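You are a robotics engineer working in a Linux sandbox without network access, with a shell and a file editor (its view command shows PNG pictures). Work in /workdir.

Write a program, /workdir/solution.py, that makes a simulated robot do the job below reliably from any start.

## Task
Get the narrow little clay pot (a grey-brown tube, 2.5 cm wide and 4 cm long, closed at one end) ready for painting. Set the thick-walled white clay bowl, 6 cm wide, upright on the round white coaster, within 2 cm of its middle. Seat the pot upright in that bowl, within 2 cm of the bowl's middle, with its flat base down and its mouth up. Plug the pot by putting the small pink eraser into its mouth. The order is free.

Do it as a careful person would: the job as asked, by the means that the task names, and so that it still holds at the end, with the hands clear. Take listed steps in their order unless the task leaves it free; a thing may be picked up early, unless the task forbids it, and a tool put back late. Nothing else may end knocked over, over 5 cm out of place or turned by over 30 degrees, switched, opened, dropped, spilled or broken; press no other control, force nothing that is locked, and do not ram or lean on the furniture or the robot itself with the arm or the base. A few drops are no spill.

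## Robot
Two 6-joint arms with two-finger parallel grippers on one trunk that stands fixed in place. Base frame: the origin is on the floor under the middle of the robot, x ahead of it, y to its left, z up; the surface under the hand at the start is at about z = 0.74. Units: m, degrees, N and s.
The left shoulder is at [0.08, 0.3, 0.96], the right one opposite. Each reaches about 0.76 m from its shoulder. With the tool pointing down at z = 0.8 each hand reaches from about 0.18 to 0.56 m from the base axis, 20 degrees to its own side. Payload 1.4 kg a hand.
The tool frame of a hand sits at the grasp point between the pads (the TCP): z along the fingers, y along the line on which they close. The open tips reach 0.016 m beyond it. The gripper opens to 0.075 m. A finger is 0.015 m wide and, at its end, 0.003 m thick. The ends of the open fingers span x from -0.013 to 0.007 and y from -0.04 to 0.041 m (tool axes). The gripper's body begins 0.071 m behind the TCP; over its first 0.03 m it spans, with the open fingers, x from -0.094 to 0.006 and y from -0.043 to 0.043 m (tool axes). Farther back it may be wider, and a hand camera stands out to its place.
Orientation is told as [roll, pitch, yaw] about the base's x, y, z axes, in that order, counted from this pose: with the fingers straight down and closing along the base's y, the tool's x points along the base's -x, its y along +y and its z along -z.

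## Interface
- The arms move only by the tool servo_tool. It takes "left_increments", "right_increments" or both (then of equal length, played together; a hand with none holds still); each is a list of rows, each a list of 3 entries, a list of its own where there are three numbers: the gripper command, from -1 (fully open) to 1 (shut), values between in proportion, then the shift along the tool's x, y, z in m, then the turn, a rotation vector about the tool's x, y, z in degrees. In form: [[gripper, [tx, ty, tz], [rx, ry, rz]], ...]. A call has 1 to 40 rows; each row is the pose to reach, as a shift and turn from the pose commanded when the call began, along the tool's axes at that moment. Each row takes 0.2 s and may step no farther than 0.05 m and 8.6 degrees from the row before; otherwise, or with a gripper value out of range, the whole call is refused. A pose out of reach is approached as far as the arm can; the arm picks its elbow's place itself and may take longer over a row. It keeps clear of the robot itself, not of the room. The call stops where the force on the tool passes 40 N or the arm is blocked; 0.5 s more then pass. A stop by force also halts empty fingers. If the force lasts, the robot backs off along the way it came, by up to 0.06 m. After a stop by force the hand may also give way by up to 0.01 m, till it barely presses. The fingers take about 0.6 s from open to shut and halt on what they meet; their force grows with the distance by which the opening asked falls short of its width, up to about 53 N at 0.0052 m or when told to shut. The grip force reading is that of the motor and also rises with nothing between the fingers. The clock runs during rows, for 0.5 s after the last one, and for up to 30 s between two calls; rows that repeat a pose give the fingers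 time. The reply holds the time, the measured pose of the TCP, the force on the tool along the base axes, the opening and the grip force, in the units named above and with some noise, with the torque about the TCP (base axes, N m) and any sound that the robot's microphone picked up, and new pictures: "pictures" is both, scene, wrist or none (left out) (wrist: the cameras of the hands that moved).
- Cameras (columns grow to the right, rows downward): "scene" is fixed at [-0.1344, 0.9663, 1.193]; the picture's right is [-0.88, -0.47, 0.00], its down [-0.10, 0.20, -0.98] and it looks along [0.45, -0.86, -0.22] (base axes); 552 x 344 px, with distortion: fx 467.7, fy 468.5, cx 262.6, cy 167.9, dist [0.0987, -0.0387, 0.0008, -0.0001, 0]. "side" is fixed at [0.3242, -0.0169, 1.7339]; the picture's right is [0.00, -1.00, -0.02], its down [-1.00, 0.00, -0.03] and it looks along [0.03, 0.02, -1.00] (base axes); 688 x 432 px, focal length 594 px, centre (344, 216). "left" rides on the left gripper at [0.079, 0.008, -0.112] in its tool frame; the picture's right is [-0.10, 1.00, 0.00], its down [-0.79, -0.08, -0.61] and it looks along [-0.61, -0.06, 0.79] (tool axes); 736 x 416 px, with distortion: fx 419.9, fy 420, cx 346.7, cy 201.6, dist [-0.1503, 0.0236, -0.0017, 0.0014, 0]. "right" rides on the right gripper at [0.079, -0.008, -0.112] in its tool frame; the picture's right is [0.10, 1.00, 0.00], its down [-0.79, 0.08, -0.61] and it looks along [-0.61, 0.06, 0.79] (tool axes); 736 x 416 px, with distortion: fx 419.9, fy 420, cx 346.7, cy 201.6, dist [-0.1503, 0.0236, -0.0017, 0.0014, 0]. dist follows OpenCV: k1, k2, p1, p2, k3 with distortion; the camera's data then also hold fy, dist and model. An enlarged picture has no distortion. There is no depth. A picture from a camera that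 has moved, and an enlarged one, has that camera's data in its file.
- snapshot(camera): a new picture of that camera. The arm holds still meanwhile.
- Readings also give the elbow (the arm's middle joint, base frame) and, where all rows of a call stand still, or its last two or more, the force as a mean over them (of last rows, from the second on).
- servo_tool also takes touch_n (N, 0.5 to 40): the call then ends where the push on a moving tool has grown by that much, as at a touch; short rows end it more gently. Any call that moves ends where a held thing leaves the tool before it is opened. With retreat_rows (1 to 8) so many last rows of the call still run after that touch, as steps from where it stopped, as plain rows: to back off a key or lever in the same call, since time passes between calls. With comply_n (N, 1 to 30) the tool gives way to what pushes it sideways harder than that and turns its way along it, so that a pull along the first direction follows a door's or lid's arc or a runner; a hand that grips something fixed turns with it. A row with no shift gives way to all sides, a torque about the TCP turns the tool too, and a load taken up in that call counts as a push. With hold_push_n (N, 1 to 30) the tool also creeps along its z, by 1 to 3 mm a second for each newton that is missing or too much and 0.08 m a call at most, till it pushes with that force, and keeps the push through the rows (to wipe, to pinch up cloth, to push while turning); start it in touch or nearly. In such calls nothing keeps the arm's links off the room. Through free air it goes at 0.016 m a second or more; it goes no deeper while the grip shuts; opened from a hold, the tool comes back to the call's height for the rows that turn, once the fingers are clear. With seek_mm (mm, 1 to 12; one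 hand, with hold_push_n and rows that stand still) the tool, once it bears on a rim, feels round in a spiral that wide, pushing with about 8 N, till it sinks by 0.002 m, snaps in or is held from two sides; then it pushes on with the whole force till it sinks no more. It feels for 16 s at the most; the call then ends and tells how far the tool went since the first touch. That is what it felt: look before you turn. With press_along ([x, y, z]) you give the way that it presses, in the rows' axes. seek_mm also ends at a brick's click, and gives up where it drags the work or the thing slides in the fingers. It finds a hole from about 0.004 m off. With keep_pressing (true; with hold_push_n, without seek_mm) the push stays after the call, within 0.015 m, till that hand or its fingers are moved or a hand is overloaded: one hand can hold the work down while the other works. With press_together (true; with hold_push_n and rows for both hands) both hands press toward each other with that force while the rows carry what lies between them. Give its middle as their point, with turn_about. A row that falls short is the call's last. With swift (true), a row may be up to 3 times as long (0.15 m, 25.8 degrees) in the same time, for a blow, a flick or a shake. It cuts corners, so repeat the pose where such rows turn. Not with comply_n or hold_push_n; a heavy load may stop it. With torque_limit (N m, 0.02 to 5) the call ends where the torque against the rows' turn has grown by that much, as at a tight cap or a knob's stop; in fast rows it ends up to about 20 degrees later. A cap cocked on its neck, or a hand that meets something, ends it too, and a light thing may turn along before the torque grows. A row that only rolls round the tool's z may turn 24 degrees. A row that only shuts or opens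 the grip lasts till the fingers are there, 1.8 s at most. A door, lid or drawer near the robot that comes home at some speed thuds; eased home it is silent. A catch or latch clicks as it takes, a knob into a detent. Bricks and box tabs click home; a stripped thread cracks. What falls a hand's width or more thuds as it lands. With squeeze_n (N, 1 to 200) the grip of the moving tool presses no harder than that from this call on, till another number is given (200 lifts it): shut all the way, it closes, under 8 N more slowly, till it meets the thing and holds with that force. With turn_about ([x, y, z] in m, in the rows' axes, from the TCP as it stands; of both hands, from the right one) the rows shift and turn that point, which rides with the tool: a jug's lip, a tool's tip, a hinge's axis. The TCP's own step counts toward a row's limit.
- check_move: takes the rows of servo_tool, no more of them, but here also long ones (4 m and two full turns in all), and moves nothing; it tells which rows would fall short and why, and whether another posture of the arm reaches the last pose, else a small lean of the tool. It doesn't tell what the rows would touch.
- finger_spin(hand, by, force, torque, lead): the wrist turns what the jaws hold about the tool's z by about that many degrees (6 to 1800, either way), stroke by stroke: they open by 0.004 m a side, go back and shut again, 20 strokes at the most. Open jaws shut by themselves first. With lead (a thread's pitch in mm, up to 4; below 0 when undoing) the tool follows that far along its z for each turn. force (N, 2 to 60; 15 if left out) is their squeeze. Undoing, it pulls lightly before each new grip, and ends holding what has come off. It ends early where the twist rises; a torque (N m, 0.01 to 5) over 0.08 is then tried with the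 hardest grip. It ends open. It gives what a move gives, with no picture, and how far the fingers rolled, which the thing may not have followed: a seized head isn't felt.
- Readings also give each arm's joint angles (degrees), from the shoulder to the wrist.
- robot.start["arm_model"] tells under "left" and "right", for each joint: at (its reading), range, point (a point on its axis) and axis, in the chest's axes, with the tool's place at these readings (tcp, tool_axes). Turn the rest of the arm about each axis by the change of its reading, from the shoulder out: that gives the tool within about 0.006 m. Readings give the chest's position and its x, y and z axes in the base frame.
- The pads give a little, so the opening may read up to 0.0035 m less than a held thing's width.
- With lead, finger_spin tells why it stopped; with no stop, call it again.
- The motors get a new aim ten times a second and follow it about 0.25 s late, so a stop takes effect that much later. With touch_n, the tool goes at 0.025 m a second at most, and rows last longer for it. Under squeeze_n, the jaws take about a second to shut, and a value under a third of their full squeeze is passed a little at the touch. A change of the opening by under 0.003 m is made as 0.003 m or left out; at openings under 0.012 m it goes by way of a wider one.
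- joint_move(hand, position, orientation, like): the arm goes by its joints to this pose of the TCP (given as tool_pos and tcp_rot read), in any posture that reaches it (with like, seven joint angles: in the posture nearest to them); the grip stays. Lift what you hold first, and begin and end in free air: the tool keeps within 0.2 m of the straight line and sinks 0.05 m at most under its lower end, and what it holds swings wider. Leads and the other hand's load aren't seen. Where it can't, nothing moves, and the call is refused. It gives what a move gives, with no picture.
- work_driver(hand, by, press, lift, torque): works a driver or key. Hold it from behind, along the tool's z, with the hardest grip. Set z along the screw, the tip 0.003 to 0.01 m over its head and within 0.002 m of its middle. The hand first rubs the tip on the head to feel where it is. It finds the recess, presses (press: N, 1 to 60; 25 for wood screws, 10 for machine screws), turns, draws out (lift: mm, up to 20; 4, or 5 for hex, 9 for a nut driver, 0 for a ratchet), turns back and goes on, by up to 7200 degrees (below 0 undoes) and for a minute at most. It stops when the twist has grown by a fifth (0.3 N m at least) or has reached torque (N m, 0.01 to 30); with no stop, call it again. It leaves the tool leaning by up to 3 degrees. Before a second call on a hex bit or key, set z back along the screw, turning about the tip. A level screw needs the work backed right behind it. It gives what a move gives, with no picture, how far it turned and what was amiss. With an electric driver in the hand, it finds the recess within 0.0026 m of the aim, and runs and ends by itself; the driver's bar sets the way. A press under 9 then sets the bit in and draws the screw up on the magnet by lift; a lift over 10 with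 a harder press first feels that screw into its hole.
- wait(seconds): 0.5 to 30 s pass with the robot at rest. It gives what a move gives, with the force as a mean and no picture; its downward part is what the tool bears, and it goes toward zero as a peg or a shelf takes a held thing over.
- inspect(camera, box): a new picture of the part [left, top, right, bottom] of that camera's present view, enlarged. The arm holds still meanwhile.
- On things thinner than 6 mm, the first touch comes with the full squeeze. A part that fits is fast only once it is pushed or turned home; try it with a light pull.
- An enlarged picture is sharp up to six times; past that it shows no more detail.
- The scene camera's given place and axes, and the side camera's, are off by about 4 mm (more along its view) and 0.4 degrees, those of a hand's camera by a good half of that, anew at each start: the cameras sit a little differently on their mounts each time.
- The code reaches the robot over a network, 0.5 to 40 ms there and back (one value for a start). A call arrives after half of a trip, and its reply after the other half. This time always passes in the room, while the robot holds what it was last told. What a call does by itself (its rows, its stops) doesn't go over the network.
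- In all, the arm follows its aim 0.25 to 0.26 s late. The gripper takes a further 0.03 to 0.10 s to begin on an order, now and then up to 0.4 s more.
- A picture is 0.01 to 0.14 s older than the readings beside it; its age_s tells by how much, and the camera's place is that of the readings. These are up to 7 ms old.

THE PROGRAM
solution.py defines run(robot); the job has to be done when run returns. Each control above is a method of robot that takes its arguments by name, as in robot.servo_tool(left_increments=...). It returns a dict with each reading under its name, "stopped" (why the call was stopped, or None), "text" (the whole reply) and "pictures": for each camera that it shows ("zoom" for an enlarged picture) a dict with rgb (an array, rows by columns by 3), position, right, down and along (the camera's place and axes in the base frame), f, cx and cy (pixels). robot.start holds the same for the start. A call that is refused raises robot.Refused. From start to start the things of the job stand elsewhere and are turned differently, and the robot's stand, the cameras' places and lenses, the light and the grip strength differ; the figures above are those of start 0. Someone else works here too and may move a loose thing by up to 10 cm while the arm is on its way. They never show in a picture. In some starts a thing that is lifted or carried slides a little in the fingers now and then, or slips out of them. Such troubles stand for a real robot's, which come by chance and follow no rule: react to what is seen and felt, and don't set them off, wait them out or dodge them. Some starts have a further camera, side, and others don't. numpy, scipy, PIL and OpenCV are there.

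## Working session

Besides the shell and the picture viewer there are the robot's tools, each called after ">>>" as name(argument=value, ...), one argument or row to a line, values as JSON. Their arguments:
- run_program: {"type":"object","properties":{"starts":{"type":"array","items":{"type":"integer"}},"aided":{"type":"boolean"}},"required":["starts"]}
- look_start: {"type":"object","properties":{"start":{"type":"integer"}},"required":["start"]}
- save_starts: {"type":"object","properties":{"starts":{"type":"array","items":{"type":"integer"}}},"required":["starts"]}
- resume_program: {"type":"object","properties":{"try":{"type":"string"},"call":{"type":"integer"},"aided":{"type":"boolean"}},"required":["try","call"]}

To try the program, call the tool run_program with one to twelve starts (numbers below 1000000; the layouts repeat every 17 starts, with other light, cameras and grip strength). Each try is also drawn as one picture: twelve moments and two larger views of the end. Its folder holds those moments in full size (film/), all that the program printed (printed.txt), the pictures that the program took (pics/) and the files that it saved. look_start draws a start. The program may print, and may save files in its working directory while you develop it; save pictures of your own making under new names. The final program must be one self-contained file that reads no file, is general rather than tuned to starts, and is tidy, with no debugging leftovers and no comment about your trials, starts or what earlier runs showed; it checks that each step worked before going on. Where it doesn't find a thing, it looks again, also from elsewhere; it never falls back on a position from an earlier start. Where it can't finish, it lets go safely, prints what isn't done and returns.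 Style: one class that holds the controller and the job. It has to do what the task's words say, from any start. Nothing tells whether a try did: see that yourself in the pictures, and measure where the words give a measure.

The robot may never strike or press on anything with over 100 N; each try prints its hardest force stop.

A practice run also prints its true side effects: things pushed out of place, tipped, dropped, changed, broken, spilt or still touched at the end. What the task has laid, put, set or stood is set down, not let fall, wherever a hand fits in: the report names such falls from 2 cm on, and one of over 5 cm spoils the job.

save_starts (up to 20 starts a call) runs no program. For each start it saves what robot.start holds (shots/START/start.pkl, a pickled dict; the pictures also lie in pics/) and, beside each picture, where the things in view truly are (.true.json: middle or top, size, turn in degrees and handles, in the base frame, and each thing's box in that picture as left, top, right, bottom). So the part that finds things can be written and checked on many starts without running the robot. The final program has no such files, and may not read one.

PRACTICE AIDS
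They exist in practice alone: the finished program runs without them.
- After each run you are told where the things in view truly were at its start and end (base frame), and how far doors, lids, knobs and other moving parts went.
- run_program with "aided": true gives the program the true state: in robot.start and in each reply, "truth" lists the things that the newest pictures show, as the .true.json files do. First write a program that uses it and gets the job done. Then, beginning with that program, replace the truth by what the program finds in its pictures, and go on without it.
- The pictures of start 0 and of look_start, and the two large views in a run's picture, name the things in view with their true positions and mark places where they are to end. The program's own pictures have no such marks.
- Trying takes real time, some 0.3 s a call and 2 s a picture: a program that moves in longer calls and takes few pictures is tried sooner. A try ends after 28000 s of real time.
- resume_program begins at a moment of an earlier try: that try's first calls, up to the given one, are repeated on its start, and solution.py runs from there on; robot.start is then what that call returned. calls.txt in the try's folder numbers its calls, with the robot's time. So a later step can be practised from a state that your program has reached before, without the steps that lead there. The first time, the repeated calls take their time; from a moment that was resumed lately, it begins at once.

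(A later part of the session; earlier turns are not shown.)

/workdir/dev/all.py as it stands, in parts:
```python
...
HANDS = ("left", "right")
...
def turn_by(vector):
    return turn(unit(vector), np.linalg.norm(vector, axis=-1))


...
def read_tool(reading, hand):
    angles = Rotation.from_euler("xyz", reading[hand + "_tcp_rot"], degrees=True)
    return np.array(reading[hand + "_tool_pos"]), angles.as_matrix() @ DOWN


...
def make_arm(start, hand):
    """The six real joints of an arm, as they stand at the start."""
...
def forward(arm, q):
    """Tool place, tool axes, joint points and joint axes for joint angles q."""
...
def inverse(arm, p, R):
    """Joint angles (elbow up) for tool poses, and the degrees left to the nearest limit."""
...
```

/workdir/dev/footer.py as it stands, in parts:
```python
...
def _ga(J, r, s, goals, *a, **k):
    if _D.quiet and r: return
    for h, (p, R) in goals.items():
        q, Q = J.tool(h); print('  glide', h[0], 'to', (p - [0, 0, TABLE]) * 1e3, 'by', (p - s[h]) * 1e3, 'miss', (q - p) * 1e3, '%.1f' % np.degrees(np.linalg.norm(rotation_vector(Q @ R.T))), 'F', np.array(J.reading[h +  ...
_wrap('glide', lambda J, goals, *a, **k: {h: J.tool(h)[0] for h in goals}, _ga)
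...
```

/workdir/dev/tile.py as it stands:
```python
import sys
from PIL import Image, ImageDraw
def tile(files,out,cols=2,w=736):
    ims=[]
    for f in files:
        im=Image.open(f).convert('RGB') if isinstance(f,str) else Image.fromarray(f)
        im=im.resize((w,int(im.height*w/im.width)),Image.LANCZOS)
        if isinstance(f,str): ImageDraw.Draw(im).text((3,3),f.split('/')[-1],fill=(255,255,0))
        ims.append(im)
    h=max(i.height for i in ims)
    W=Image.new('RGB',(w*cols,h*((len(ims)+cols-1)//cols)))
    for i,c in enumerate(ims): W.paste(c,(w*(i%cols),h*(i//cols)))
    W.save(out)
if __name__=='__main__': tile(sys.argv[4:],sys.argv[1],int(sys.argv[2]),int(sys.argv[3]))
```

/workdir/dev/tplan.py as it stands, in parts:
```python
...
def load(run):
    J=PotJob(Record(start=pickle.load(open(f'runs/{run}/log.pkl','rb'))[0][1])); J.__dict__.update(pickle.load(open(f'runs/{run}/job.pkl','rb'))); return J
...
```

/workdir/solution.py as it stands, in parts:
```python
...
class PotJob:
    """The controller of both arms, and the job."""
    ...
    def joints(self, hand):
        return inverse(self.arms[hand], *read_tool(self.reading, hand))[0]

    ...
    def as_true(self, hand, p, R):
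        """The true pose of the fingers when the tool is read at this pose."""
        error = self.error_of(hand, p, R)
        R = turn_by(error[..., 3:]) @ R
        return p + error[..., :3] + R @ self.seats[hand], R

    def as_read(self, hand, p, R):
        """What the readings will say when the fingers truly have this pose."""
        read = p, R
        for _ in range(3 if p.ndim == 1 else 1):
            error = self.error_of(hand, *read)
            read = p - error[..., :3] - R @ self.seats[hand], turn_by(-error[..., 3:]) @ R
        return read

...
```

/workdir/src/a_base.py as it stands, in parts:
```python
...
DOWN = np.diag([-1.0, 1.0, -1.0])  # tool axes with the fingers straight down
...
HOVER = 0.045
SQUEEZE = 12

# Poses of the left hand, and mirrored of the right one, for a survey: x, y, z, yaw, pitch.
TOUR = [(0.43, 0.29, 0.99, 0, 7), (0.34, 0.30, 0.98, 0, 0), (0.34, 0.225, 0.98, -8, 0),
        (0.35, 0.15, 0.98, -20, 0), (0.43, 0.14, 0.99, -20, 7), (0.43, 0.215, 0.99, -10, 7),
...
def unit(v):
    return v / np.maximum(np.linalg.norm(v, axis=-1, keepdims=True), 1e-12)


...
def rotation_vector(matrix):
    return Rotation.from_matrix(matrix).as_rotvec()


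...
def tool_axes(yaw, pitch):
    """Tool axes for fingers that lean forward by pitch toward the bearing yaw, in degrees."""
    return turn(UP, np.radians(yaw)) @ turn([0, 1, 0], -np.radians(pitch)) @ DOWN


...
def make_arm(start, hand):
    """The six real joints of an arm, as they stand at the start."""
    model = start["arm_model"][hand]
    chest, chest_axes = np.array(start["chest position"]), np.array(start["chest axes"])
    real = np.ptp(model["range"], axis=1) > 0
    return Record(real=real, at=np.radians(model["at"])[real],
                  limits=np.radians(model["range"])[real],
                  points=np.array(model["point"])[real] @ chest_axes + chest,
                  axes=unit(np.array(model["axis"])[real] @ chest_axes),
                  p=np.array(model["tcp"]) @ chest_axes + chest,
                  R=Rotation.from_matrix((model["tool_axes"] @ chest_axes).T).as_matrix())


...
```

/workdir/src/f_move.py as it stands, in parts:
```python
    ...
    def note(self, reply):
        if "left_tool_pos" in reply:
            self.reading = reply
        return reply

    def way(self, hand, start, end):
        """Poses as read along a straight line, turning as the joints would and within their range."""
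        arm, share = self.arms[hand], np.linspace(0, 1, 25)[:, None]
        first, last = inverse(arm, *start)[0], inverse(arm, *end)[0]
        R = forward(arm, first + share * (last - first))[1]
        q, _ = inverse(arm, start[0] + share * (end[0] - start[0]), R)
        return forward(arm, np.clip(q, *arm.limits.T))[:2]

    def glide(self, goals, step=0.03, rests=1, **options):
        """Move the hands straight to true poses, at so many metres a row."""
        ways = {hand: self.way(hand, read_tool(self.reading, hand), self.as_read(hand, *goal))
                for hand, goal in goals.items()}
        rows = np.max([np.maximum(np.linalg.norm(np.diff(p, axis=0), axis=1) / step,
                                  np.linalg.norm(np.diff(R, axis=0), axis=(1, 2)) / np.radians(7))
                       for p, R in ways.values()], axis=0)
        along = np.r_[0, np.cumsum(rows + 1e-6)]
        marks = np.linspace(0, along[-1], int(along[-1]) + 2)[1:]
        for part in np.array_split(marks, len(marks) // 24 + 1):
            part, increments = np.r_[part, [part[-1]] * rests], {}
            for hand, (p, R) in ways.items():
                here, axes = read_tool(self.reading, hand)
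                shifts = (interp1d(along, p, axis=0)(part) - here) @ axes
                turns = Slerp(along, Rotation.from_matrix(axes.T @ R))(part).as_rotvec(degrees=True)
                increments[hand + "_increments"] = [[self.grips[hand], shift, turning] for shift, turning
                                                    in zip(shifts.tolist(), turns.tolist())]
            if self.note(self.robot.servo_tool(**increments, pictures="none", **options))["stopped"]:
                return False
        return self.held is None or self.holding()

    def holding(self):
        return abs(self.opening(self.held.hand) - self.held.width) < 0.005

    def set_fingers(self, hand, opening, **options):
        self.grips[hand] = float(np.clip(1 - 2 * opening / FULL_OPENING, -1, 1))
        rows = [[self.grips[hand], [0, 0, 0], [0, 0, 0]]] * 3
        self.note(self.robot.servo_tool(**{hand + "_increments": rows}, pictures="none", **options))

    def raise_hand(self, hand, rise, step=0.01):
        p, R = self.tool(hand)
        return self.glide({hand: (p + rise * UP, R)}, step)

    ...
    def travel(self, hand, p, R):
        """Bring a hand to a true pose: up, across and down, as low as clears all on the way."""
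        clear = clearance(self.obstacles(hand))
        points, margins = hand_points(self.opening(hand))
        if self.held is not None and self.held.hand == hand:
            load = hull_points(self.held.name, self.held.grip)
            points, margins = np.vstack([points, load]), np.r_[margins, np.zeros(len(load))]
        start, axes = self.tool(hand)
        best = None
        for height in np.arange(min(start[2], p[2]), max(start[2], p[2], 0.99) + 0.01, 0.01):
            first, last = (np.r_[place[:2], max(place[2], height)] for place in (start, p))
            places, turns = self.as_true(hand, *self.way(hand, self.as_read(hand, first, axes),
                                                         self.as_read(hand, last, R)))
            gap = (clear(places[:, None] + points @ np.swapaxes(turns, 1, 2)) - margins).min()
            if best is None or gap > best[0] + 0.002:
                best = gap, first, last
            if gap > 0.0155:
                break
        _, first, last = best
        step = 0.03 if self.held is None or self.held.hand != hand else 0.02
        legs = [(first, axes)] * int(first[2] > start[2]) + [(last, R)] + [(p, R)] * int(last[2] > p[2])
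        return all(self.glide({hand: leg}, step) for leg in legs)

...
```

```bash
cd /workdir; ls runs dev; cat dev/lag.py dev/exp1.py dev/lib.py; ls runs/007_start14 runs/006_start14
```

```text
dev:
all.py
build.sh
calf.py
calib.py
cams.py
collect.py
exp1.py
find.py
fing.py
fit.py
footer.py
hm.py
kin.py
lag.py
lib.py
list.py
loc.py
poses.pkl
prep.py
resurvey.py
sheet.py
t.py
tile.py
tplan.py
z.py

runs:
003_start0
004_start0
004_start6
005_start10
005_start11
005_start14
005_start15
005_start3
005_start4
006_start14
007_start14
from lib import *
run,h=sys.argv[1:3]; n=int(run.split('start')[1])
st=pickle.load(open(f'shots/{n}/start.pkl','rb')); arm=make_arm(st,h); C=pickle.load(open(f'runs/{run}/cmd.pkl','rb'))
p,R=read_tool(st,h); qc0=q0=inverse(arm,p,R)[0]; t0=0
print(C[3][2]['text'])
for name,k,r in C:
    if h+'_tool_pos' not in r: continue
    rows=k.get(h+'_increments')
    if rows: p,R=p+R@rows[-1][1],R@turn_by(np.radians(rows[-1][2]))
    qc=inverse(arm,p,R)[0]; q=inverse(arm,*read_tool(r,h))[0]
    if rows or np.abs(q-q0).max()>.0005: print('%5.1f %s%2d'%(r['clock'],name[:2],len(rows or [])),'dc',*['%6.2f'%x for x in np.degrees(qc-qc0)],' dq',*['%6.2f'%x for x in np.degrees(q-q0)],' lag',*['%5.2f'%x for x in np.degrees(q-qc)])
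    qc0,q0=qc,q

import pickle
def run(robot):
    J=PotJob(robot); log=[]; h='left'; arm=J.arms[h]
    J.glide({h:(np.array([.55,.15,.90]),tool_axes(-15,35))},rests=3)
    S=Record(cmd=None)
    def keep(tag,r):
        J.note(r); log.append((tag,r['clock'],np.array(r[h+'_joint angles'])[arm.real],J.joints(h),read_tool(r,h),S.cmd))
    S.cmd=read_tool(J.reading,h); keep('0',J.reading)
    def go(tag,d,n,rests=0,dither=0):
        p,R=S.cmd; rows=[[-1,(np.array(d)*k/n/1000@R).tolist(),[0,0,0]] for k in list(range(1,n+1))+[n]*rests]
        S.cmd=p+np.array(d)/1000,R; keep(tag,robot.servo_tool(left_increments=rows,pictures='none'))
    def wait(n,t=.5):
        for _ in range(n): keep('w',robot.wait(seconds=t))
    def still(n):
        for _ in range(n): go('s',[0,0,0],1)
    wait(6)
    for d in ([0,0,-30],[0,0,30]):
        go('big',d,4); wait(6); wait(2,3); still(3)
    for sg in (-1,1,-1):
        for k in range(12): go('z',[0,0,2*sg],1)
        wait(3)
    for sg in (-1,1):
        for k in range(8): go('x',[1.5*sg,0,0],1)
    for sg in (-1,1):
        for k in range(8): go('y',[0,1.5*sg,0],1)
    for n in (30,10,3):
        go('up',[0,0,25],3); wait(2); go('slow%d'%n,[0,0,-25],n); wait(4)
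    pickle.dump(log,open('log.pkl','wb'))
import sys,pickle,time,glob,os
os.chdir('/workdir'); sys.path.insert(0,'/workdir/dev')
exec(compile(''.join(open(f).read() for f in sorted(glob.glob('src/[a-z]_*.py'))),'/workdir/dev/all.py','exec'))
open('dev/all.py','w').write(''.join(open(f).read() for f in sorted(glob.glob('src/[a-z]_*.py'))))
from tile import tile
np.set_printoptions(precision=2,suppress=True,linewidth=200)
def show(G):
    im=cv2.applyColorMap(np.clip(np.nan_to_num(G)/.05*200+30,0,255).astype(np.uint8),cv2.COLORMAP_TURBO); im[np.isnan(G)]=0
    return np.ascontiguousarray(im[::-1,::-1,::-1])
NAMES={'coaster':'round clay coaster','bowl':'clay pinch bowl','pot':'tall clay pot','eraser':'pink eraser'}
runs/006_start14:
calls.txt
cmd.pkl
film
film.png
fits.pkl
fits0.jpg
fits1.jpg
pics
printed.txt
relief0.png
solution.py
state0.pkl

runs/007_start14:
calls.txt
film
film.png
log.pkl
pics
printed.txt
solution.py
```

```bash
cd /workdir; cat > dev/lag2.py <<'E'
from lib import *
run=sys.argv[1]; n=int(run.split('start')[1])
st=pickle.load(open(f'shots/{n}/start.pkl','rb')); C=pickle.load(open(f'runs/{run}/cmd.pkl','rb'))
print(C[3][2]['text'])
import matplotlib; matplotlib.use('Agg'); import matplotlib.pyplot as plt
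fig,ax=plt.subplots(2,6,figsize=(18,7))
for hi,h in enumerate(HANDS):
    arm=make_arm(st,h); p,R=read_tool(st,h); L=[];T=[]
    for name,k,r in C:
        if h+'_tool_pos' not in r: continue
        rows=k.get(h+'_increments')
        if rows: p,R=p+R@rows[-1][1],R@turn_by(np.radians(rows[-1][2]))
        qc=inverse(arm,p,R)[0]; q=inverse(arm,*read_tool(r,h))[0]
        P,_,pts,axs=forward(arm,q); Jt=np.c_[np.cross(axs,P-pts),axs]
        L.append(np.degrees(q-qc)); T.append(Jt@np.r_[r[h+'_wrist_force'],r[h+'_wrist_torque']])
    L,T=np.array(L),np.array(T)
    for j in range(6):
        ax[hi,j].plot(L[:,j],T[:,j],'.'); a=np.polyfit(T[:,j],L[:,j],1); print(h,j,a,np.std(L[:,j]-np.polyval(a,T[:,j])))
plt.tight_layout(); plt.savefig('view/lag2.png',dpi=70)
E
cd dev && python lag2.py 006_start14
```

```text
clock: 7.1
left_tool_pos: [0.4289, 0.29, 0.9947]
left_tcp_rot: [0.5, -8.1, -0.1]
left_wrist_force: [-5.0, 0.1, -1.6]
left_wrist_torque: [-0.05, -0.02, -0.04]
left_grip_width: 0.075
left_gripper_force: 0.2
left_joint angles: [1.7, 24.5, 0.0, 70.4, 77.0, 90.8, 1.6]
left_elbow: [0.1901, 0.2961, 1.2]
right_tool_pos: [0.4294, -0.2896, 0.9957]
right_tcp_rot: [0.3, -7.7, -0.2]
right_wrist_force: [1.3, -0.1, 0.6]
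right_wrist_torque: [0.02, 0.01, 0.0]
right_grip_width: 0.075
right_gripper_force: 0.1
right_joint angles: [1.4, 25.1, 0.0, 69.5, 77.8, 89.9, 1.6]
right_elbow: [0.1919, -0.2969, 1.1992]
right joints allow a turn about the tool's z of: [120.0, -120.0]
chest position: [-0.0, 0.0001, 0.9599]
chest axes: [[1.0, 0.0, 0.0], [0.0, 1.0, 0.0], [0.0, 0.0, 1.0]]Traceback (most recent call last):
  File "/workdir/dev/lag2.py", line 5, in <module>
    import matplotlib; matplotlib.use('Agg'); import matplotlib.pyplot as plt
    ^^^^^^^^^^^^^^^^^
ModuleNotFoundError: No module named 'matplotlib'
```

```bash
cd /workdir; cat > dev/plot.py <<'E'
import numpy as np, cv2
COL=[(200,0,0),(0,140,0),(0,0,220),(200,120,0),(150,0,150),(0,150,150)]
def plot(series,title='',size=(300,260),line=False,ylim=None):
    W,H=size; im=np.full((H,W,3),255,np.uint8)
    X=np.concatenate([np.asarray(s[0],float) for s in series]); Y=np.concatenate([np.asarray(s[1],float) for s in series])
    x0,x1,y0,y1=X.min(),X.max()+1e-9,Y.min(),Y.max()+1e-9
    if ylim: y0,y1=ylim
    f=lambda x,y:(int(40+(x-x0)/(x1-x0)*(W-50)),int(H-20-(y-y0)/(y1-y0)*(H-40)))
    cv2.line(im,f(x0,0),f(x1,0),(200,200,200)); cv2.line(im,f(0,y0),f(0,y1),(200,200,200))
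    for s,c in zip(series,COL*9):
        P=[f(x,y) for x,y in zip(*s)]
        for p in P: cv2.circle(im,p,2,c,-1)
        if line: cv2.polylines(im,[np.int32(P)],False,c,1)
    for t,p in (('%.2f'%y1,(0,22)),('%.2f'%y0,(0,H-20)),('%.2f'%x0,(35,H-4)),('%.2f'%x1,(W-45,H-4)),(title,(W//3,12))): cv2.putText(im,t,p,0,.4,(0,0,0))
    return im
def grid(ims,n,path):
    ims=list(ims); ims+=[ims[0]*0+255]*(-len(ims)%n)
    cv2.imwrite(path,np.vstack([np.hstack(ims[i:i+n]) for i in range(0,len(ims),n)])[...,::-1])
E
cat > dev/lag2.py <<'E'
from lib import *
from plot import *
run=sys.argv[1]; n=int(run.split('start')[1])
st=pickle.load(open(f'shots/{n}/start.pkl','rb')); C=pickle.load(open(f'runs/{run}/cmd.pkl','rb'))
ims=[]
for hi,h in enumerate(HANDS):
    arm=make_arm(st,h); p,R=read_tool(st,h); L=[];T=[]
    for name,k,r in C:
        if h+'_tool_pos' not in r: continue
        rows=k.get(h+'_increments')
        if rows: p,R=p+R@rows[-1][1],R@turn_by(np.radians(rows[-1][2]))
        qc=inverse(arm,p,R)[0]; q=inverse(arm,*read_tool(r,h))[0]
        P,_,pts,axs=forward(arm,q); Jt=np.c_[np.cross(axs,P-pts),axs]
        L.append(np.degrees(q-qc)); T.append(Jt@np.r_[r[h+'_wrist_force'],r[h+'_wrist_torque']])
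    L,T=np.array(L),np.array(T)
    for j in range(6):
        ims.append(plot([(L[:,j],T[:,j])],h+str(j+1),(260,260))); a=np.polyfit(T[:,j],L[:,j],1); print(h,j,a,np.std(L[:,j]-np.polyval(a,T[:,j])))
grid(ims,6,'view/lag2.png')
E
cd dev && python lag2.py 006_start14
```

```text
left 0 [ 0.11 -0.02] 0.15396947638452801
left 1 [ 0.36 -0.05] 0.639637877339251
left 2 [ 0.19 -0.01] 0.37469702847058517
left 3 [-0.15  0.12] 0.39881895007561485
left 4 [0.24 0.05] 0.34293853419354847
left 5 [ 1.24 -0.03] 0.18213632795392087
right 0 [ 0.08 -0.13] 0.1458949775503616
right 1 [-0.97  0.37] 0.4357205007365548
right 2 [ 0.64 -0.1 ] 0.45864289229268235
right 3 [-0.27 -0.03] 0.23780449404964404
right 4 [-0.05  0.12] 0.13588670305767542
right 5 [0.77 0.06] 0.12189463286924918
```

View /workdir/view/lag2.png

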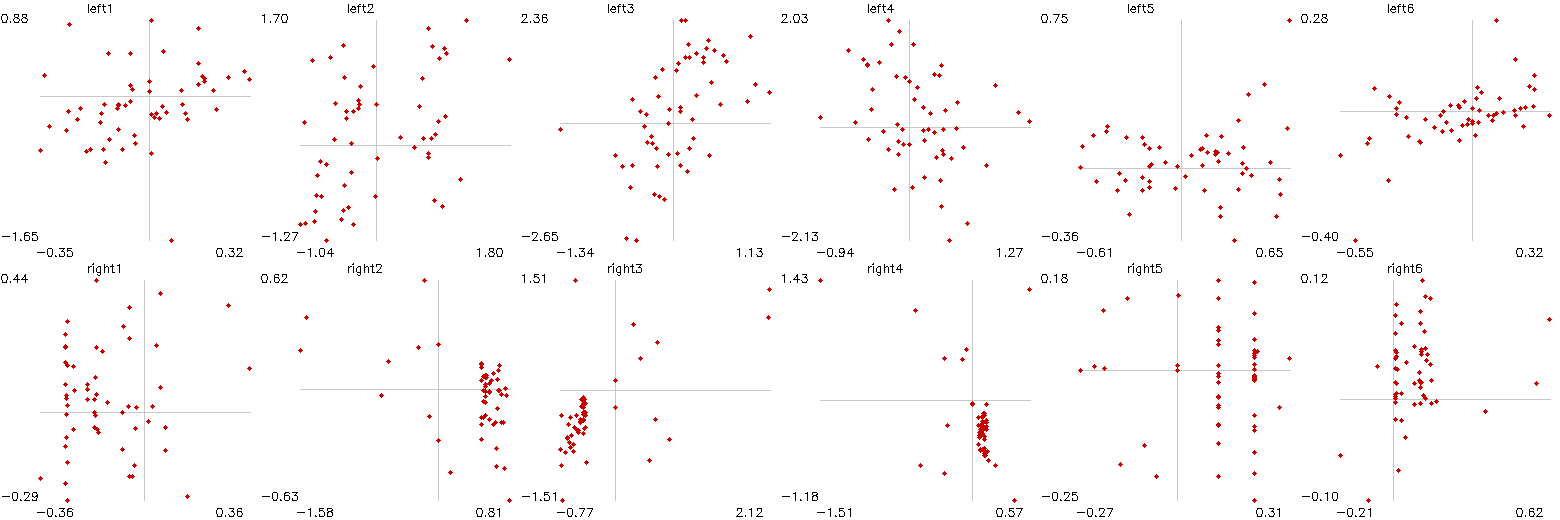

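```bash
cd /workdir; cat > dev/lag3.py <<'E'
from lib import *
from plot import *
st=pickle.load(open('shots/14/start.pkl','rb')); arm=make_arm(st,'left'); L=pickle.load(open('runs/007_start14/log.pkl','rb'))
q=np.degrees([l[3] for l in L]); qc=np.degrees([inverse(arm,*l[5])[0] for l in L]); p=np.array([l[4][0] for l in L])*1e3; pc=np.array([l[5][0] for l in L])*1e3; n=np.arange(len(L))
ims=[plot([(n,qc[:,j]-qc[0,j]),(n,q[:,j]-qc[0,j])],'J%d'%(j+1),(760,250),True) for j in range(4)]+[plot([(n,pc[:,j]-pc[0,j]),(n,p[:,j]-pc[0,j])],'xyz'[j],(760,250),True) for j in (0,2)]
grid(ims,2,'view/lag3.png')
print(np.degrees(L[0][3]), arm.points, arm.axes, np.degrees(arm.limits))
E
cd dev && python lag3.py
```

```text
[16.98 32.74 84.34 27.96 91.73  1.46] [[0.06 0.3  0.92]
 [0.07 0.32 0.96]
 [0.15 0.41 1.19]
 [0.32 0.59 1.12]
 [0.34 0.62 1.05]
 [0.32 0.59 1.01]] [[ 0.    0.   -1.  ]
 [-0.75  0.67  0.  ]
 [-0.75  0.67  0.  ]
 [-0.75  0.67  0.  ]
 [ 0.67  0.75 -0.  ]
 [ 0.01 -0.01  1.  ]] [[-148.  173.]
 [ -88.  118.]
 [   2.  175.]
 [ -88.   88.]
 [   2.  178.]
 [-118.  118.]]
```

View /workdir/view/lag3.png

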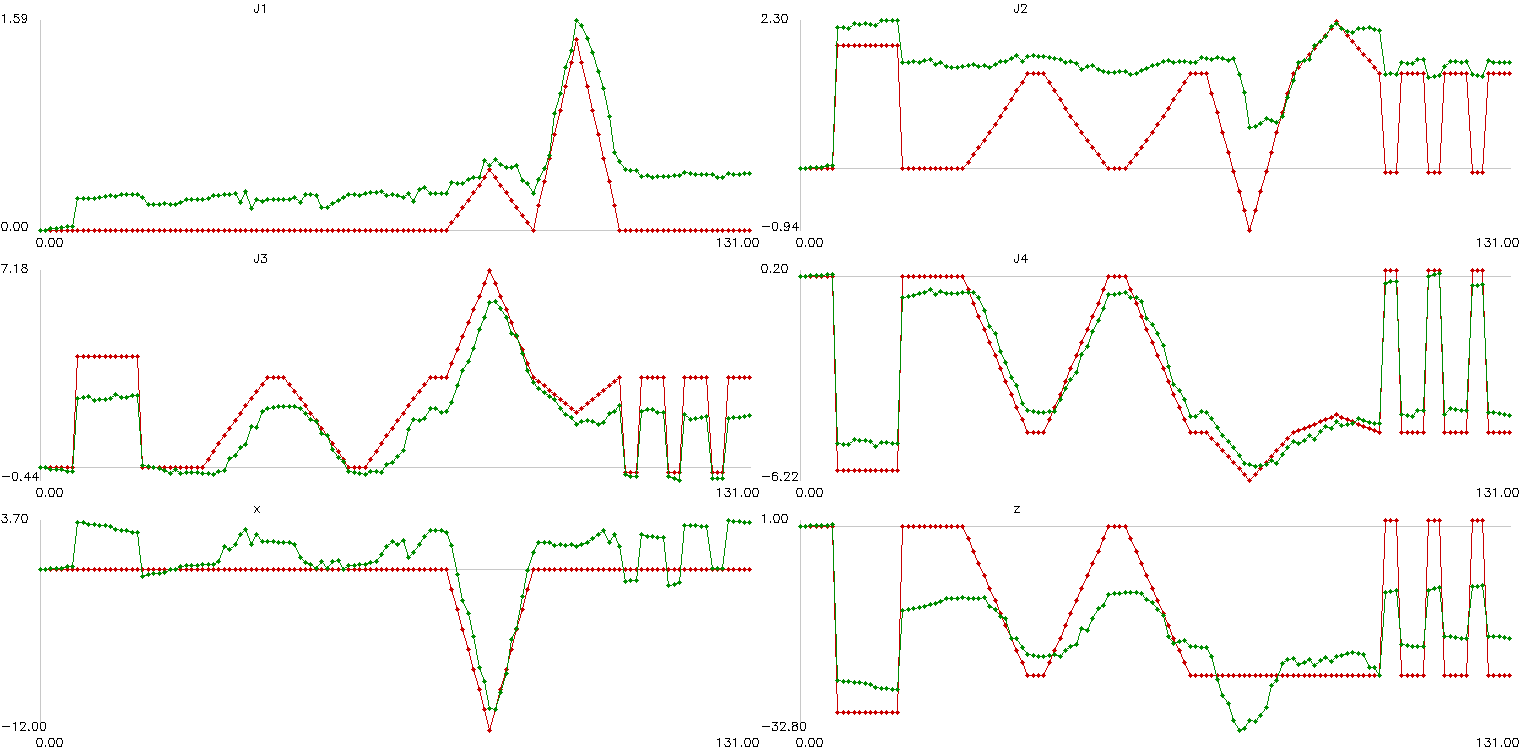

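```bash
cd /workdir; python - <<'E'
s=open('src/f_move.py').read()
a=s.index('    def way(self'); b=s.index('    def holding(self')
s=s[:a]+'''    def way(self, hand, start, end):
        """Joint angles along a straight line between poses as read, turning as the joints would."""
        arm, share = self.arms[hand], np.linspace(0, 1, 25)[:, None]
        first, last = inverse(arm, *start)[0], inverse(arm, *end)[0]
        R = forward(arm, first + share * (last - first))[1]
        return np.clip(inverse(arm, start[0] + share * (end[0] - start[0]), R)[0], *arm.limits.T)

    def drive(self, paths, step, rests=1):
        """Take the arms along joint paths, at so many metres a row; False if they are stopped.

        A joint sticks until its aim leads it by its play. The aims lead by that much, and what
        is left over at the end corrects the play and the bias that are assumed next time."""
        aims, senses, lengths = {}, {}, []
        for hand, q in paths.items():
            arm = self.arms[hand]
            senses[hand] = np.clip(np.gradient(q, axis=0) * len(q) / STILL, -1, 1)
            led = np.clip(q + arm.bias + senses[hand] * arm.play, *arm.limits.T)
            aims[hand] = np.vstack([arm.aim, led])
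            p, R = forward(arm, aims[hand])[:2]
            lengths += [np.linalg.norm(np.diff(p, axis=0), axis=1) / step,
                        np.linalg.norm(np.diff(R, axis=0), axis=(1, 2)) / np.radians(8)]
        along = np.r_[0, np.cumsum(np.max(lengths, axis=0) + 1e-6)]
        marks = np.linspace(0, along[-1], int(along[-1]) + 2)[1:]
        for part in np.array_split(marks, len(marks) // 34 + 1):
            rows = {hand + "_increments": self.rows(hand, interp1d(along, aims[hand], axis=0)(
                np.r_[part, [part[-1]] * rests])) for hand in paths}
            if self.note(self.robot.servo_tool(**rows, pictures="none"))["stopped"]:
                for hand in paths:
                    self.arms[hand].aim = self.joints(hand) + self.arms[hand].bias
                return False
        for hand in paths:
            arm, sense = self.arms[hand], np.trunc(senses[hand][-1])
            surprise = arm.aim - self.joints(hand) - arm.bias - sense * arm.play
            play = np.clip(arm.play + 0.4 * sense * surprise, 0.5 * PLAY, 1.6 * PLAY)
            arm.bias += np.abs(sense) * surprise - sense * (play - arm.play)
            arm.play = play
        return self.held is None or self.holding()

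    def rows(self, hand, aims):
        """Rows of servo_tool for a series of joint aims, the last of which is kept in mind."""
        arm = self.arms[hand]
        (here, axes), (p, R) = forward(arm, arm.aim)[:2], forward(arm, aims)[:2]
        arm.aim = aims[-1]
        return [[self.grips[hand], shift.tolist(), turning.tolist()] for shift, turning
                in zip((p - here) @ axes, np.degrees(rotation_vector(axes.T @ R)))]

    def glide(self, goals, step=0.03, rests=1):
        """Move the hands straight to true poses."""
        return self.drive({hand: self.way(hand, read_tool(self.reading, hand), self.as_read(hand, *goal))
                           for hand, goal in goals.items()}, step, rests)

'''+s[b:]
s=s.replace('''            places, turns = self.as_true(hand, *self.way(hand, self.as_read(hand, first, axes),
                                                         self.as_read(hand, last, R)))
''','''            q = self.way(hand, self.as_read(hand, first, axes), self.as_read(hand, last, R))
            places, turns = self.as_true(hand, *forward(self.arms[hand], q)[:2])
''')
open('src/f_move.py','w').write(s)
s=open('src/a_base.py').read()
s=s.replace('''SQUEEZE = 12
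''','''SQUEEZE = 12
PLAY = np.radians([0.2, 0.85, 0.6, 0.55, 0.3, 0.25])  # how far friction lets each joint trail its aim
STILL = np.radians([0.04, 0.04, 0.05, 0.15, 0.15, 0.3])  # joint moves too small to try
''')
s=s.replace('''    return Record(real=real, at=np.radians(model["at"])[real],
                  limits=np.radians(model["range"])[real],
                  points=np.array(model["point"])[real] @ chest_axes + chest,
                  axes=unit(np.array(model["axis"])[real] @ chest_axes),
                  p=np.array(model["tcp"]) @ chest_axes + chest,
                  R=Rotation.from_matrix((model["tool_axes"] @ chest_axes).T).as_matrix())
''','''    arm = Record(real=real, at=np.radians(model["at"])[real], limits=np.radians(model["range"])[real],
                 points=np.array(model["point"])[real] @ chest_axes + chest,
                 axes=unit(np.array(model["axis"])[real] @ chest_axes),
                 p=np.array(model["tcp"]) @ chest_axes + chest,
                 R=Rotation.from_matrix((model["tool_axes"] @ chest_axes).T).as_matrix())
    arm.aim, arm.bias, arm.play = inverse(arm, *read_tool(start, hand))[0], np.zeros(6), PLAY
    return arm
''')
open('src/a_base.py','w').write(s)
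E
cat > dev/exp2.py <<'E'

import pickle
def run(robot):
    J=PotJob(robot); log=[]; rng=np.random.default_rng(0)
    for h,sg in (('left',1),('right',-1)):
      arm=J.arms[h]
      for p0,R in (((.55,.15,.92),(-15,35)),((.40,.2,.90),(-10,5)),((.62,.1,.95),(-20,55))):
        R=tool_axes(sg*R[0],R[1]); p0=np.array(p0)*[1,sg,1]; p=p0
        J.glide({h:(p0,R)})
        for d in ([0,0,0],[0,0,-25],None,None,[0,0,-4],[0,0,-4],[0,0,-4],[0,0,30],None):
            p=p+(rng.normal(size=3)*2 if d is None else np.array(d))/1000
            for it in range(3):
                q0,a0,b,pl=J.joints(h),arm.aim,arm.bias.copy(),arm.play
                J.glide({h:(p,R)},.008,0)
                log.append((h,d,it,p,R,read_tool(J.reading,h),inverse(arm,p,R)[0],q0,J.joints(h),a0,arm.aim,b,pl))
      J.glide({h:(np.array([.36,.32*sg,.93]),DOWN)})
    pickle.dump(log,open('log.pkl','wb'))
E
cat src/[a-z]_*.py dev/exp2.py > solution.py; python -m py_compile solution.py
```

```text
(no output)
```

>>> run_program(
  starts=[14],
  aided=true,
)

```text
start 14: the program ran to its end; ended at 168 s after 170 calls; force stops 0; side effects: none; picture: runs/008_start14/film.png
truly, at the start (base frame, m): clay pinch bowl middle [0.647, 0.316, 0.751], turned -62.0 degrees; round clay coaster middle [0.564, 0.051, 0.744], turned -123.0 degrees; tall clay pot middle [0.556, -0.009, 0.76], turned -73.0 degrees; pink eraser middle [0.6, 0.237, 0.753], turned 161.0 degrees; round sponge middle [0.583, -0.351, 0.754]; front end flap middle [0.668, -0.241, 0.892], turned to 22.0 degrees (shut -90.0, open 22.0); terracotta clay pack middle [0.56, -0.1, 0.755], turned -90.0 degrees; lump of soft clay middle [0.52, 0.735, 0.766]; yellow slip cup middle [0.635, -0.121, 0.756], turned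 -90.0 degrees; canvas board middle [0.545, 0.73, 0.746], turned -90.0 degrees; clay pack middle [0.728, -0.234, 0.774], turned -85.0 degrees; sanding sponge middle [0.543, 0.373, 0.753]; clay roller middle [0.605, 0.73, 0.765], turned -90.0 degrees; green clay shaper middle [0.75, -0.384, 0.745], turned -90.0 degrees; emery cloth middle [0.641, 0.45, 0.743], its own corners [[0.591, 0.476, 0.755], [0.547, 0.404, 0.744], [0.758, 0.437, 0.745], [0.724, 0.484, 0.74]], 100% lying open; far side flap middle [0.808, -0.307, 0.894], turned to 26.0 degrees (shut -90.0, open 26.0)
truly, at the end (base frame, m): clay pinch bowl middle [0.647, 0.316, 0.751], turned -62.0 degrees; round clay coaster middle [0.564, 0.051, 0.744], turned -123.0 degrees; tall clay pot middle [0.556, -0.009, 0.76], turned -73.0 degrees; pink eraser middle [0.6, 0.237, 0.753], turned 161.0 degrees; sanding sponge middle [0.543, 0.373, 0.753]; round sponge middle [0.583, -0.351, 0.754]; clay stopper middle [0.561, 0.173, 0.748], turned -90.0 degrees; front end flap middle [0.668, -0.241, 0.892], turned to 22.0 degrees (shut -90.0, open 22.0); paper towel middle [0.606, 0.246, 0.74], its own corners [[0.533, 0.325, 0.74], [0.541, 0.142, 0.74], [0.696, 0.154, 0.74], [0.66, 0.366, 0.74]], 100% lying open; terracotta clay pack middle [0.56, -0.1, 0.755], turned -90.0 degrees; paper towel middle [0.612, 0.186, 0.741], its own corners [[0.529, 0.32, 0.74], [0.552, 0.012, 0.74], [0.731, 0.093, 0.74], [0.692, 0.331, 0.741]], 100% lying open; small clay dish middle [0.61, 0.147, 0.747], turned -90.0 degrees; emery cloth middle [0.641, 0.45, 0.743], its own corners [[0.591, 0.476, 0.755], [0.547, 0.404, 0.744], [0.758, 0.437, 0.745], [0.724, 0.484, 0.74]], 100% lying open; yellow slip cup middle [0.635, -0.121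, 0.756], turned -90.0 degrees; toothpick middle [0.665, 0.143, 0.742], turned -168.0 degrees; steel modelling tool middle [0.706, 0.231, 0.743], turned 91.0 degrees
truly, parts that move: front end flap turns from -90 (shut) to 22 (open) degrees: 22 at the start, 22 to 22 on the way, 22 at the end; far side flap turns from -90 (shut) to 26 (open) degrees: 26 at the start, 26 to 26 on the way, 26 at the end; near side flap turns from -90 (shut) to 78 (open) degrees: 78 at the start, 78 to 78 on the way, 78 at the end
```

```bash
cd /workdir; cat > dev/lag4.py <<'E'
from lib import *
L=pickle.load(open(f'runs/{sys.argv[1]}/log.pkl','rb'))
E={0:[],1:[],2:[]}
for k,(h,d,it,p,R,rd,qg,q0,q1,a0,a1,b,pl) in enumerate(L):
    f=lambda v:' '.join('%5.2f'%x for x in np.degrees(v)[:4])
    E[it].append((rd[0]-p)*1e3)
    if k<int(sys.argv[2]): print(h[0],str(d)[1:-1].ljust(9),it,'e',' '.join('%5.1f'%x for x in (rd[0]-p)*1e3),'| want',f(qg-q0),'| got',f(q1-q0),'| lead',f(a1-q1))
for it in E: print(it,np.sqrt((np.array(E[it])**2).mean(0)),np.abs(E[it]).max(0),np.median(np.linalg.norm(E[it],axis=1)))
E
cd dev; python lag4.py 008_start14 54
```

```text
l 0, 0, 0   0 e  -0.3  -0.8   2.4 | want  0.12 -0.05 -0.32  0.76 | got  0.18 -0.15 -0.71  1.25 | lead  0.26 -0.76 -0.53  0.28
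l 0, 0, 0   1 e  -0.2   1.6  -3.1 | want -0.06  0.10  0.39 -0.49 | got -0.20  0.32  0.63 -0.65 | lead -0.05  0.60  0.37 -0.11
l 0, 0, 0   2 e  -1.7   0.5  -1.0 | want  0.14 -0.22 -0.25  0.16 | got  0.06 -0.18 -0.27  0.65 | lead  0.37 -0.84 -0.55 -0.04
l 0, 0, -25 0 e   0.9  -1.4   1.1 | want  0.08  1.15  3.95 -5.59 | got  0.24  1.15  3.82 -5.76 | lead  0.20  0.60  0.50 -0.43
l 0, 0, -25 1 e  -0.8   0.5  -0.1 | want -0.16  0.00  0.13  0.16 | got -0.23 -0.12  0.31  0.20 | lead  0.00  0.09  0.32  0.08
l 0, 0, -25 2 e   0.1   0.3   0.1 | want  0.07  0.12 -0.18 -0.04 | got  0.03  0.04 -0.03 -0.21 | lead  0.26  0.68 -0.71 -0.10
l on        0 e   1.6  -1.6   1.2 | want  0.06  0.08 -0.45  0.47 | got  0.19  0.09 -0.54  0.05 | lead  0.13  0.67 -0.62  0.50
l on        1 e  -0.1   0.6   0.8 | want -0.13 -0.01  0.09  0.42 | got -0.23 -0.11  0.06  0.54 | lead  0.03 -0.14  0.34  0.37
l on        2 e  -0.7  -0.7  -0.7 | want  0.10  0.10  0.03 -0.13 | got  0.16  0.12  0.12 -0.14 | lead  0.17  0.65  0.12 -0.35
l on        0 e  -0.2   0.2  -0.2 | want  0.06  0.06 -0.38  0.23 | got  0.12  0.10 -0.45  0.36 | lead  0.11  0.60 -0.54  0.24
l on        1 e   1.0   0.5   0.4 | want -0.06 -0.05  0.07 -0.13 | got -0.12 -0.03  0.04 -0.31 | lead -0.03 -0.85  0.39 -0.22
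l on        2 e  -2.9   0.4  -1.6 | want  0.06 -0.01  0.03  0.18 | got  0.13 -0.10  0.30  0.60 | lead  0.10 -0.29 -0.04 -0.18
l 0, 0, -4  0 e   1.5   1.3   1.4 | want -0.07  0.31  0.31 -1.22 | got -0.26  0.17  0.38 -1.55 | lead  0.09  0.74  0.32 -0.40
l 0, 0, -4  1 e   0.5  -0.6   0.6 | want  0.19  0.14 -0.07  0.33 | got  0.21  0.11 -0.07  0.16 | lead  0.26  0.78 -0.55  0.32
l 0, 0, -4  2 e  -0.5  -0.1  -1.5 | want -0.02  0.04 -0.00  0.17 | got -0.02  0.18  0.03  0.19 | lead  0.09  0.60 -0.19  0.30
l 0, 0, -4  0 e   0.9  -1.1   0.1 | want -0.01  0.09  0.52 -0.81 | got  0.07  0.36  0.07 -0.63 | lead  0.06  0.52  0.76 -0.56
l 0, 0, -4  1 e  -1.7  -0.2  -3.8 | want -0.08 -0.26  0.45 -0.18 | got  0.02 -0.14  1.02 -0.58 | lead -0.04 -0.99  0.19 -0.16
l 0, 0, -4  2 e  -0.8   0.6   0.2 | want -0.10 -0.12 -0.57  0.39 | got -0.19 -0.19 -0.59  0.67 | lead  0.05 -0.92 -0.56  0.11
l 0, 0, -4  0 e   1.7  -1.4   2.5 | want  0.09  0.32  0.56 -1.07 | got  0.17  0.17  0.46 -1.43 | lead  0.18  0.65  0.29 -0.09
l 0, 0, -4  1 e  -2.1   1.0  -1.5 | want -0.08  0.15  0.10  0.36 | got -0.15  0.11  0.30  0.68 | lead  0.05  0.69  0.09  0.14
l 0, 0, -4  2 e   0.6  -1.1   0.1 | want  0.07  0.04 -0.21 -0.33 | got  0.15  0.16 -0.38 -0.37 | lead  0.17  0.53 -0.40 -0.37
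l 0, 0, 30  0 e   0.8  -0.7   0.1 | want -0.08 -1.71 -4.29  6.10 | got -0.01 -1.81 -3.99  5.50 | lead -0.10 -0.78 -0.70  0.78
l 0, 0, 30  1 e   0.1   0.9   0.6 | want -0.06  0.10 -0.30  0.60 | got -0.21  0.12 -0.51  0.89 | lead  0.05  0.69 -0.49  0.50
l 0, 0, 30  2 e   0.5  -1.0   2.1 | want  0.14 -0.02  0.21 -0.29 | got  0.24 -0.08 -0.09 -0.12 | lead  0.15 -0.38  0.48 -0.47
l on        0 e   0.4  -1.1  -0.5 | want -0.42  0.57 -0.17 -0.21 | got -0.35  0.75 -0.35 -0.22 | lead -0.12  0.50 -0.25 -0.46
l on        1 e  -1.7  -0.1  -3.4 | want -0.07 -0.19  0.18  0.01 | got  0.02 -0.16  0.79 -0.33 | lead -0.21 -0.86 -0.10  0.38
l on        2 e  -0.3   0.1  -0.1 | want -0.09 -0.03 -0.61  0.34 | got -0.12 -0.01 -0.66  0.47 | lead -0.18 -0.64 -0.66  0.34
l 0, 0, 0   0 e  -0.3  -0.9   0.2 | want  0.03 -0.17  0.86 -0.30 | got  0.21 -0.27  0.95 -0.37 | lead -0.11 -0.92  0.71 -0.47
l 0, 0, 0   1 e   0.7  -0.1  -0.1 | want -0.19  0.10 -0.09  0.08 | got -0.29  0.15 -0.14 -0.04 | lead -0.06  0.44 -0.45  0.07
l 0, 0, 0   2 e  -1.7  -0.1  -0.6 | want  0.10 -0.04  0.05  0.12 | got  0.13 -0.09  0.29  0.21 | lead  0.11 -0.88  0.48 -0.07
l 0, 0, -25 0 e   0.8   0.0   0.3 | want -0.04  1.51  3.50 -5.30 | got -0.06  1.38  3.59 -5.56 | lead -0.05  0.58  0.39 -0.20
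l 0, 0, -25 1 e  -0.2  -1.2  -0.3 | want  0.03  0.13 -0.10  0.26 | got  0.21  0.27 -0.23  0.35 | lead -0.10  0.44 -0.39  0.26
l 0, 0, -25 2 e   0.1  -0.2   0.2 | want -0.18 -0.14  0.13 -0.09 | got -0.12 -0.11  0.04 -0.02 | lead -0.16 -0.91  0.50 -0.26
l on        0 e   0.7   0.7  -0.4 | want  0.22 -0.47  0.72 -0.26 | got  0.03 -0.53  0.89 -0.58 | lead  0.29 -0.85  0.33  0.02
l on        1 e  -1.6   0.0   0.2 | want  0.19  0.06 -0.17  0.31 | got  0.33  0.02 -0.13  0.64 | lead  0.14  0.48 -0.44  0.25
l on        2 e   1.6  -1.3   0.1 | want -0.15  0.04 -0.03 -0.32 | got -0.06  0.15 -0.25 -0.52 | lead -0.23  0.37 -0.11 -0.10
l on        0 e  -0.7   0.8  -0.7 | want  0.18 -0.83  1.88 -0.74 | got  0.06 -0.98  2.27 -0.99 | lead  0.24 -0.72 -0.06  0.14
l on        1 e  -1.9   0.6  -0.3 | want  0.12  0.15 -0.38  0.25 | got  0.15  0.12 -0.24  0.54 | lead  0.21  0.43 -0.80  0.41
l on        2 e   1.4   0.9   0.9 | want -0.03  0.02 -0.14 -0.29 | got -0.18 -0.08 -0.23 -0.38 | lead -0.01  0.30 -0.71 -0.05
l 0, 0, -4  0 e   0.7  -0.4   1.2 | want  0.15  0.40  0.62 -0.74 | got  0.21  0.02  0.84 -1.07 | lead  0.16  0.80 -0.29  0.28
l 0, 0, -4  1 e  -1.2   1.7   0.1 | want -0.06  0.38 -0.22  0.34 | got -0.26  0.49 -0.36  0.88 | lead -0.03  0.70 -0.75  0.30
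l 0, 0, -4  2 e   2.9  -0.9   0.4 | want  0.20 -0.11  0.14 -0.54 | got  0.19  0.02 -0.20 -0.84 | lead  0.20 -0.79  0.19  0.05
l 0, 0, -4  0 e  -1.4   0.6  -2.9 | want  0.01  0.17  0.86 -0.52 | got  0.04  0.64  0.92 -0.44 | lead  0.08  0.20  0.13 -0.04
l 0, 0, -4  1 e   1.6  -0.1   0.4 | want -0.03 -0.47 -0.06 -0.09 | got -0.09 -0.19 -0.59  0.15 | lead  0.05 -1.17 -0.17 -0.15
l 0, 0, -4  2 e   0.7  -0.4   2.2 | want  0.06 -0.28  0.52 -0.24 | got  0.11 -0.65  0.49 -0.24 | lead  0.15 -0.80  0.46 -0.04
l 0, 0, -4  0 e  -0.7   1.3   1.1 | want -0.05  0.68  0.53 -0.82 | got -0.22  0.38  0.71 -0.70 | lead  0.12  0.52  0.27 -0.16
l 0, 0, -4  1 e   0.3  -0.4   0.2 | want  0.17  0.30 -0.18 -0.12 | got  0.24  0.19 -0.08 -0.31 | lead  0.26  0.63 -0.43  0.08
l 0, 0, -4  2 e  -1.2   0.8  -1.6 | want -0.07  0.11 -0.10  0.19 | got -0.12  0.41 -0.11  0.40 | lead  0.11  0.34 -0.42  0.34
l 0, 0, 30  0 e  -1.0   0.2  -1.1 | want  0.05 -2.38 -4.12  6.00 | got  0.06 -2.35 -3.89  5.93 | lead  0.30 -0.81 -0.65  0.40
l 0, 0, 30  1 e   1.5  -0.3   1.4 | want -0.01 -0.03 -0.23  0.06 | got  0.03 -0.06 -0.55  0.13 | lead  0.14 -0.64 -0.33  0.17
l 0, 0, 30  2 e  -0.6   0.2  -0.7 | want -0.04  0.03  0.32 -0.06 | got -0.06  0.11  0.38 -0.01 | lead  0.12  0.08  0.21 -0.08
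l on        0 e  -0.2  -0.7  -0.2 | want  0.24 -0.28  0.37 -0.29 | got  0.35 -0.26  0.38 -0.31 | lead  0.22 -0.83  0.21 -0.17
l on        1 e  -0.1  -0.4  -0.3 | want -0.11 -0.02 -0.01  0.03 | got -0.05  0.01  0.01 -0.02 | lead -0.04 -0.60 -0.15  0.21
l on        2 e   0.0  -0.2   0.1 | want -0.06 -0.03 -0.02  0.05 | got -0.04 -0.02 -0.07  0.09 | lead -0.06 -0.70 -0.16  0.17
0 [1.24 0.9  1.4 ] [3.5  2.   4.82] 1.6415927560808372
1 [1.16 0.76 1.31] [2.9  1.78 3.8 ] 1.5580626676340361
2 [1.17 0.7  1.35] [3.3 1.5 3.6] 1.6049388616203655
```

```bash
cd /workdir; cat > dev/exp3.py <<'E'

import pickle
def run(robot):
    J=PotJob(robot); log=[]; h='left'; arm=J.arms[h]
    J.glide({h:(np.array([.55,.15,.92]),tool_axes(-15,35))})
    arm.aim0=J.joints(h)
    def go(j,a,n=1):
        q=arm.aim0.copy(); q[j]+=np.radians(a)
        J.note(robot.servo_tool(left_increments=J.rows(h,np.linspace(arm.aim,q,n+1)[1:]),pictures='none'))
        log.append((j,a,J.joints(h),read_tool(J.reading,h),arm.aim,J.reading['left_joint angles']))
    for j,amp,st in ((0,.6,.05),(1,1.6,.1),(2,1.4,.1),(3,1.4,.1)):
        go(j,0)
        for a in np.r_[np.arange(0,amp,st),np.arange(amp,-amp,-st),np.arange(-amp,amp/2,st)]: go(j,a)
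        for k in range(3): go(j,-amp); go(j,amp)
        for k in range(2): go(j,-amp,8); go(j,amp,8)
    pickle.dump(log,open('log.pkl','wb'))
E
cat src/[a-z]_*.py dev/exp3.py > solution.py; python -m py_compile solution.py
cat > dev/lag5.py <<'E'
from lib import *
from plot import *
L=pickle.load(open(f'runs/{sys.argv[1]}/log.pkl','rb')); ims=[]
for j in range(4):
    S=[l for l in L if l[0]==j]; q=np.degrees([l[2] for l in S]); q-=q[0]; a=np.array([l[1] for l in S]); n=np.arange(len(S)); p=np.array([l[3][0] for l in S])*1e3; p-=p[0]
    ims+=[plot([(n,a)]+[(n,q[:,i]) for i in range(4)],'J%d'%(j+1),(760,250),True),plot([(n,p[:,i]) for i in range(3)],'xyz',(760,250),True)]
grid(ims,2,'view/lag5.png')
E
```

```text
(no output)
```

>>> run_program(
  starts=[14],
  aided=true,
)

```text
start 14: the program ran to its end; ended at 244 s after 298 calls; force stops 0; side effects: none; picture: runs/009_start14/film.png
truly, at the start (base frame, m): clay pinch bowl middle [0.647, 0.316, 0.751], turned -62.0 degrees; round clay coaster middle [0.564, 0.051, 0.744], turned -123.0 degrees; tall clay pot middle [0.556, -0.009, 0.76], turned -73.0 degrees; pink eraser middle [0.6, 0.237, 0.753], turned 161.0 degrees; round sponge middle [0.583, -0.351, 0.754]; front end flap middle [0.668, -0.241, 0.892], turned to 22.0 degrees (shut -90.0, open 22.0); terracotta clay pack middle [0.56, -0.1, 0.755], turned -90.0 degrees; lump of soft clay middle [0.52, 0.735, 0.766]; yellow slip cup middle [0.635, -0.121, 0.756], turned -90.0 degrees; canvas board middle [0.545, 0.73, 0.746], turned -90.0 degrees; clay pack middle [0.728, -0.234, 0.774], turned -85.0 degrees; sanding sponge middle [0.543, 0.373, 0.753]; clay roller middle [0.605, 0.73, 0.765], turned -90.0 degrees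; green clay shaper middle [0.75, -0.384, 0.745], turned -90.0 degrees; emery cloth middle [0.641, 0.45, 0.743], its own corners [[0.591, 0.476, 0.755], [0.547, 0.404, 0.744], [0.758, 0.437, 0.745], [0.724, 0.484, 0.74]], 100% lying open; far side flap middle [0.808, -0.307, 0.894], turned to 26.0 degrees (shut -90.0, open 26.0)
truly, at the end (base frame, m): clay pinch bowl middle [0.647, 0.316, 0.751], turned -62.0 degrees; round clay coaster middle [0.564, 0.051, 0.744], turned -123.0 degrees; tall clay pot middle [0.556, -0.009, 0.76], turned -73.0 degrees; pink eraser middle [0.6, 0.237, 0.753], turned 161.0 degrees; clay stopper middle [0.561, 0.173, 0.748], turned -90.0 degrees; small clay dish middle [0.61, 0.147, 0.747], turned -90.0 degrees; paper towel middle [0.612, 0.186, 0.741], its own corners [[0.529, 0.32, 0.74], [0.552, 0.012, 0.74], [0.731, 0.093, 0.74], [0.692, 0.331, 0.741]], 100% lying open; paper towel middle [0.606, 0.246, 0.74], its own corners [[0.533, 0.325, 0.74], [0.541, 0.142, 0.74], [0.696, 0.154, 0.74], [0.66, 0.366, 0.74]], 100% lying open; toothpick middle [0.665, 0.143, 0.742], turned -168.0 degrees; clay coil middle [0.658, 0.091, 0.745], turned -132.0 degrees; steel pottery rib middle [0.675, 0.061, 0.741], turned -90.0 degrees; round sponge middle [0.583, -0.351, 0.754]; steel modelling tool middle [0.706, 0.231, 0.743], turned 91.0 degrees; sanding sponge middle [0.543, 0.373, 0.753]; front end flap middle [0.668, -0.241, 0.892], turned to 22.0 degrees (shut -90.0, open 22.0); terracotta clay pack middle [0.56, -0.1, 0.755], turned -90.0 degrees
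truly, parts that move: front end flap turns from -90 (shut) to 22 (open) degrees: 22 at the start, 22 to 22 on the way, 22 at the end; far side flap turns from -90 (shut) to 26 (open) degrees: 26 at the start, 26 to 26 on the way, 26 at the end
```

```bash
cd /workdir/dev; python lag5.py 009_start14
```

```text
(no output)
```

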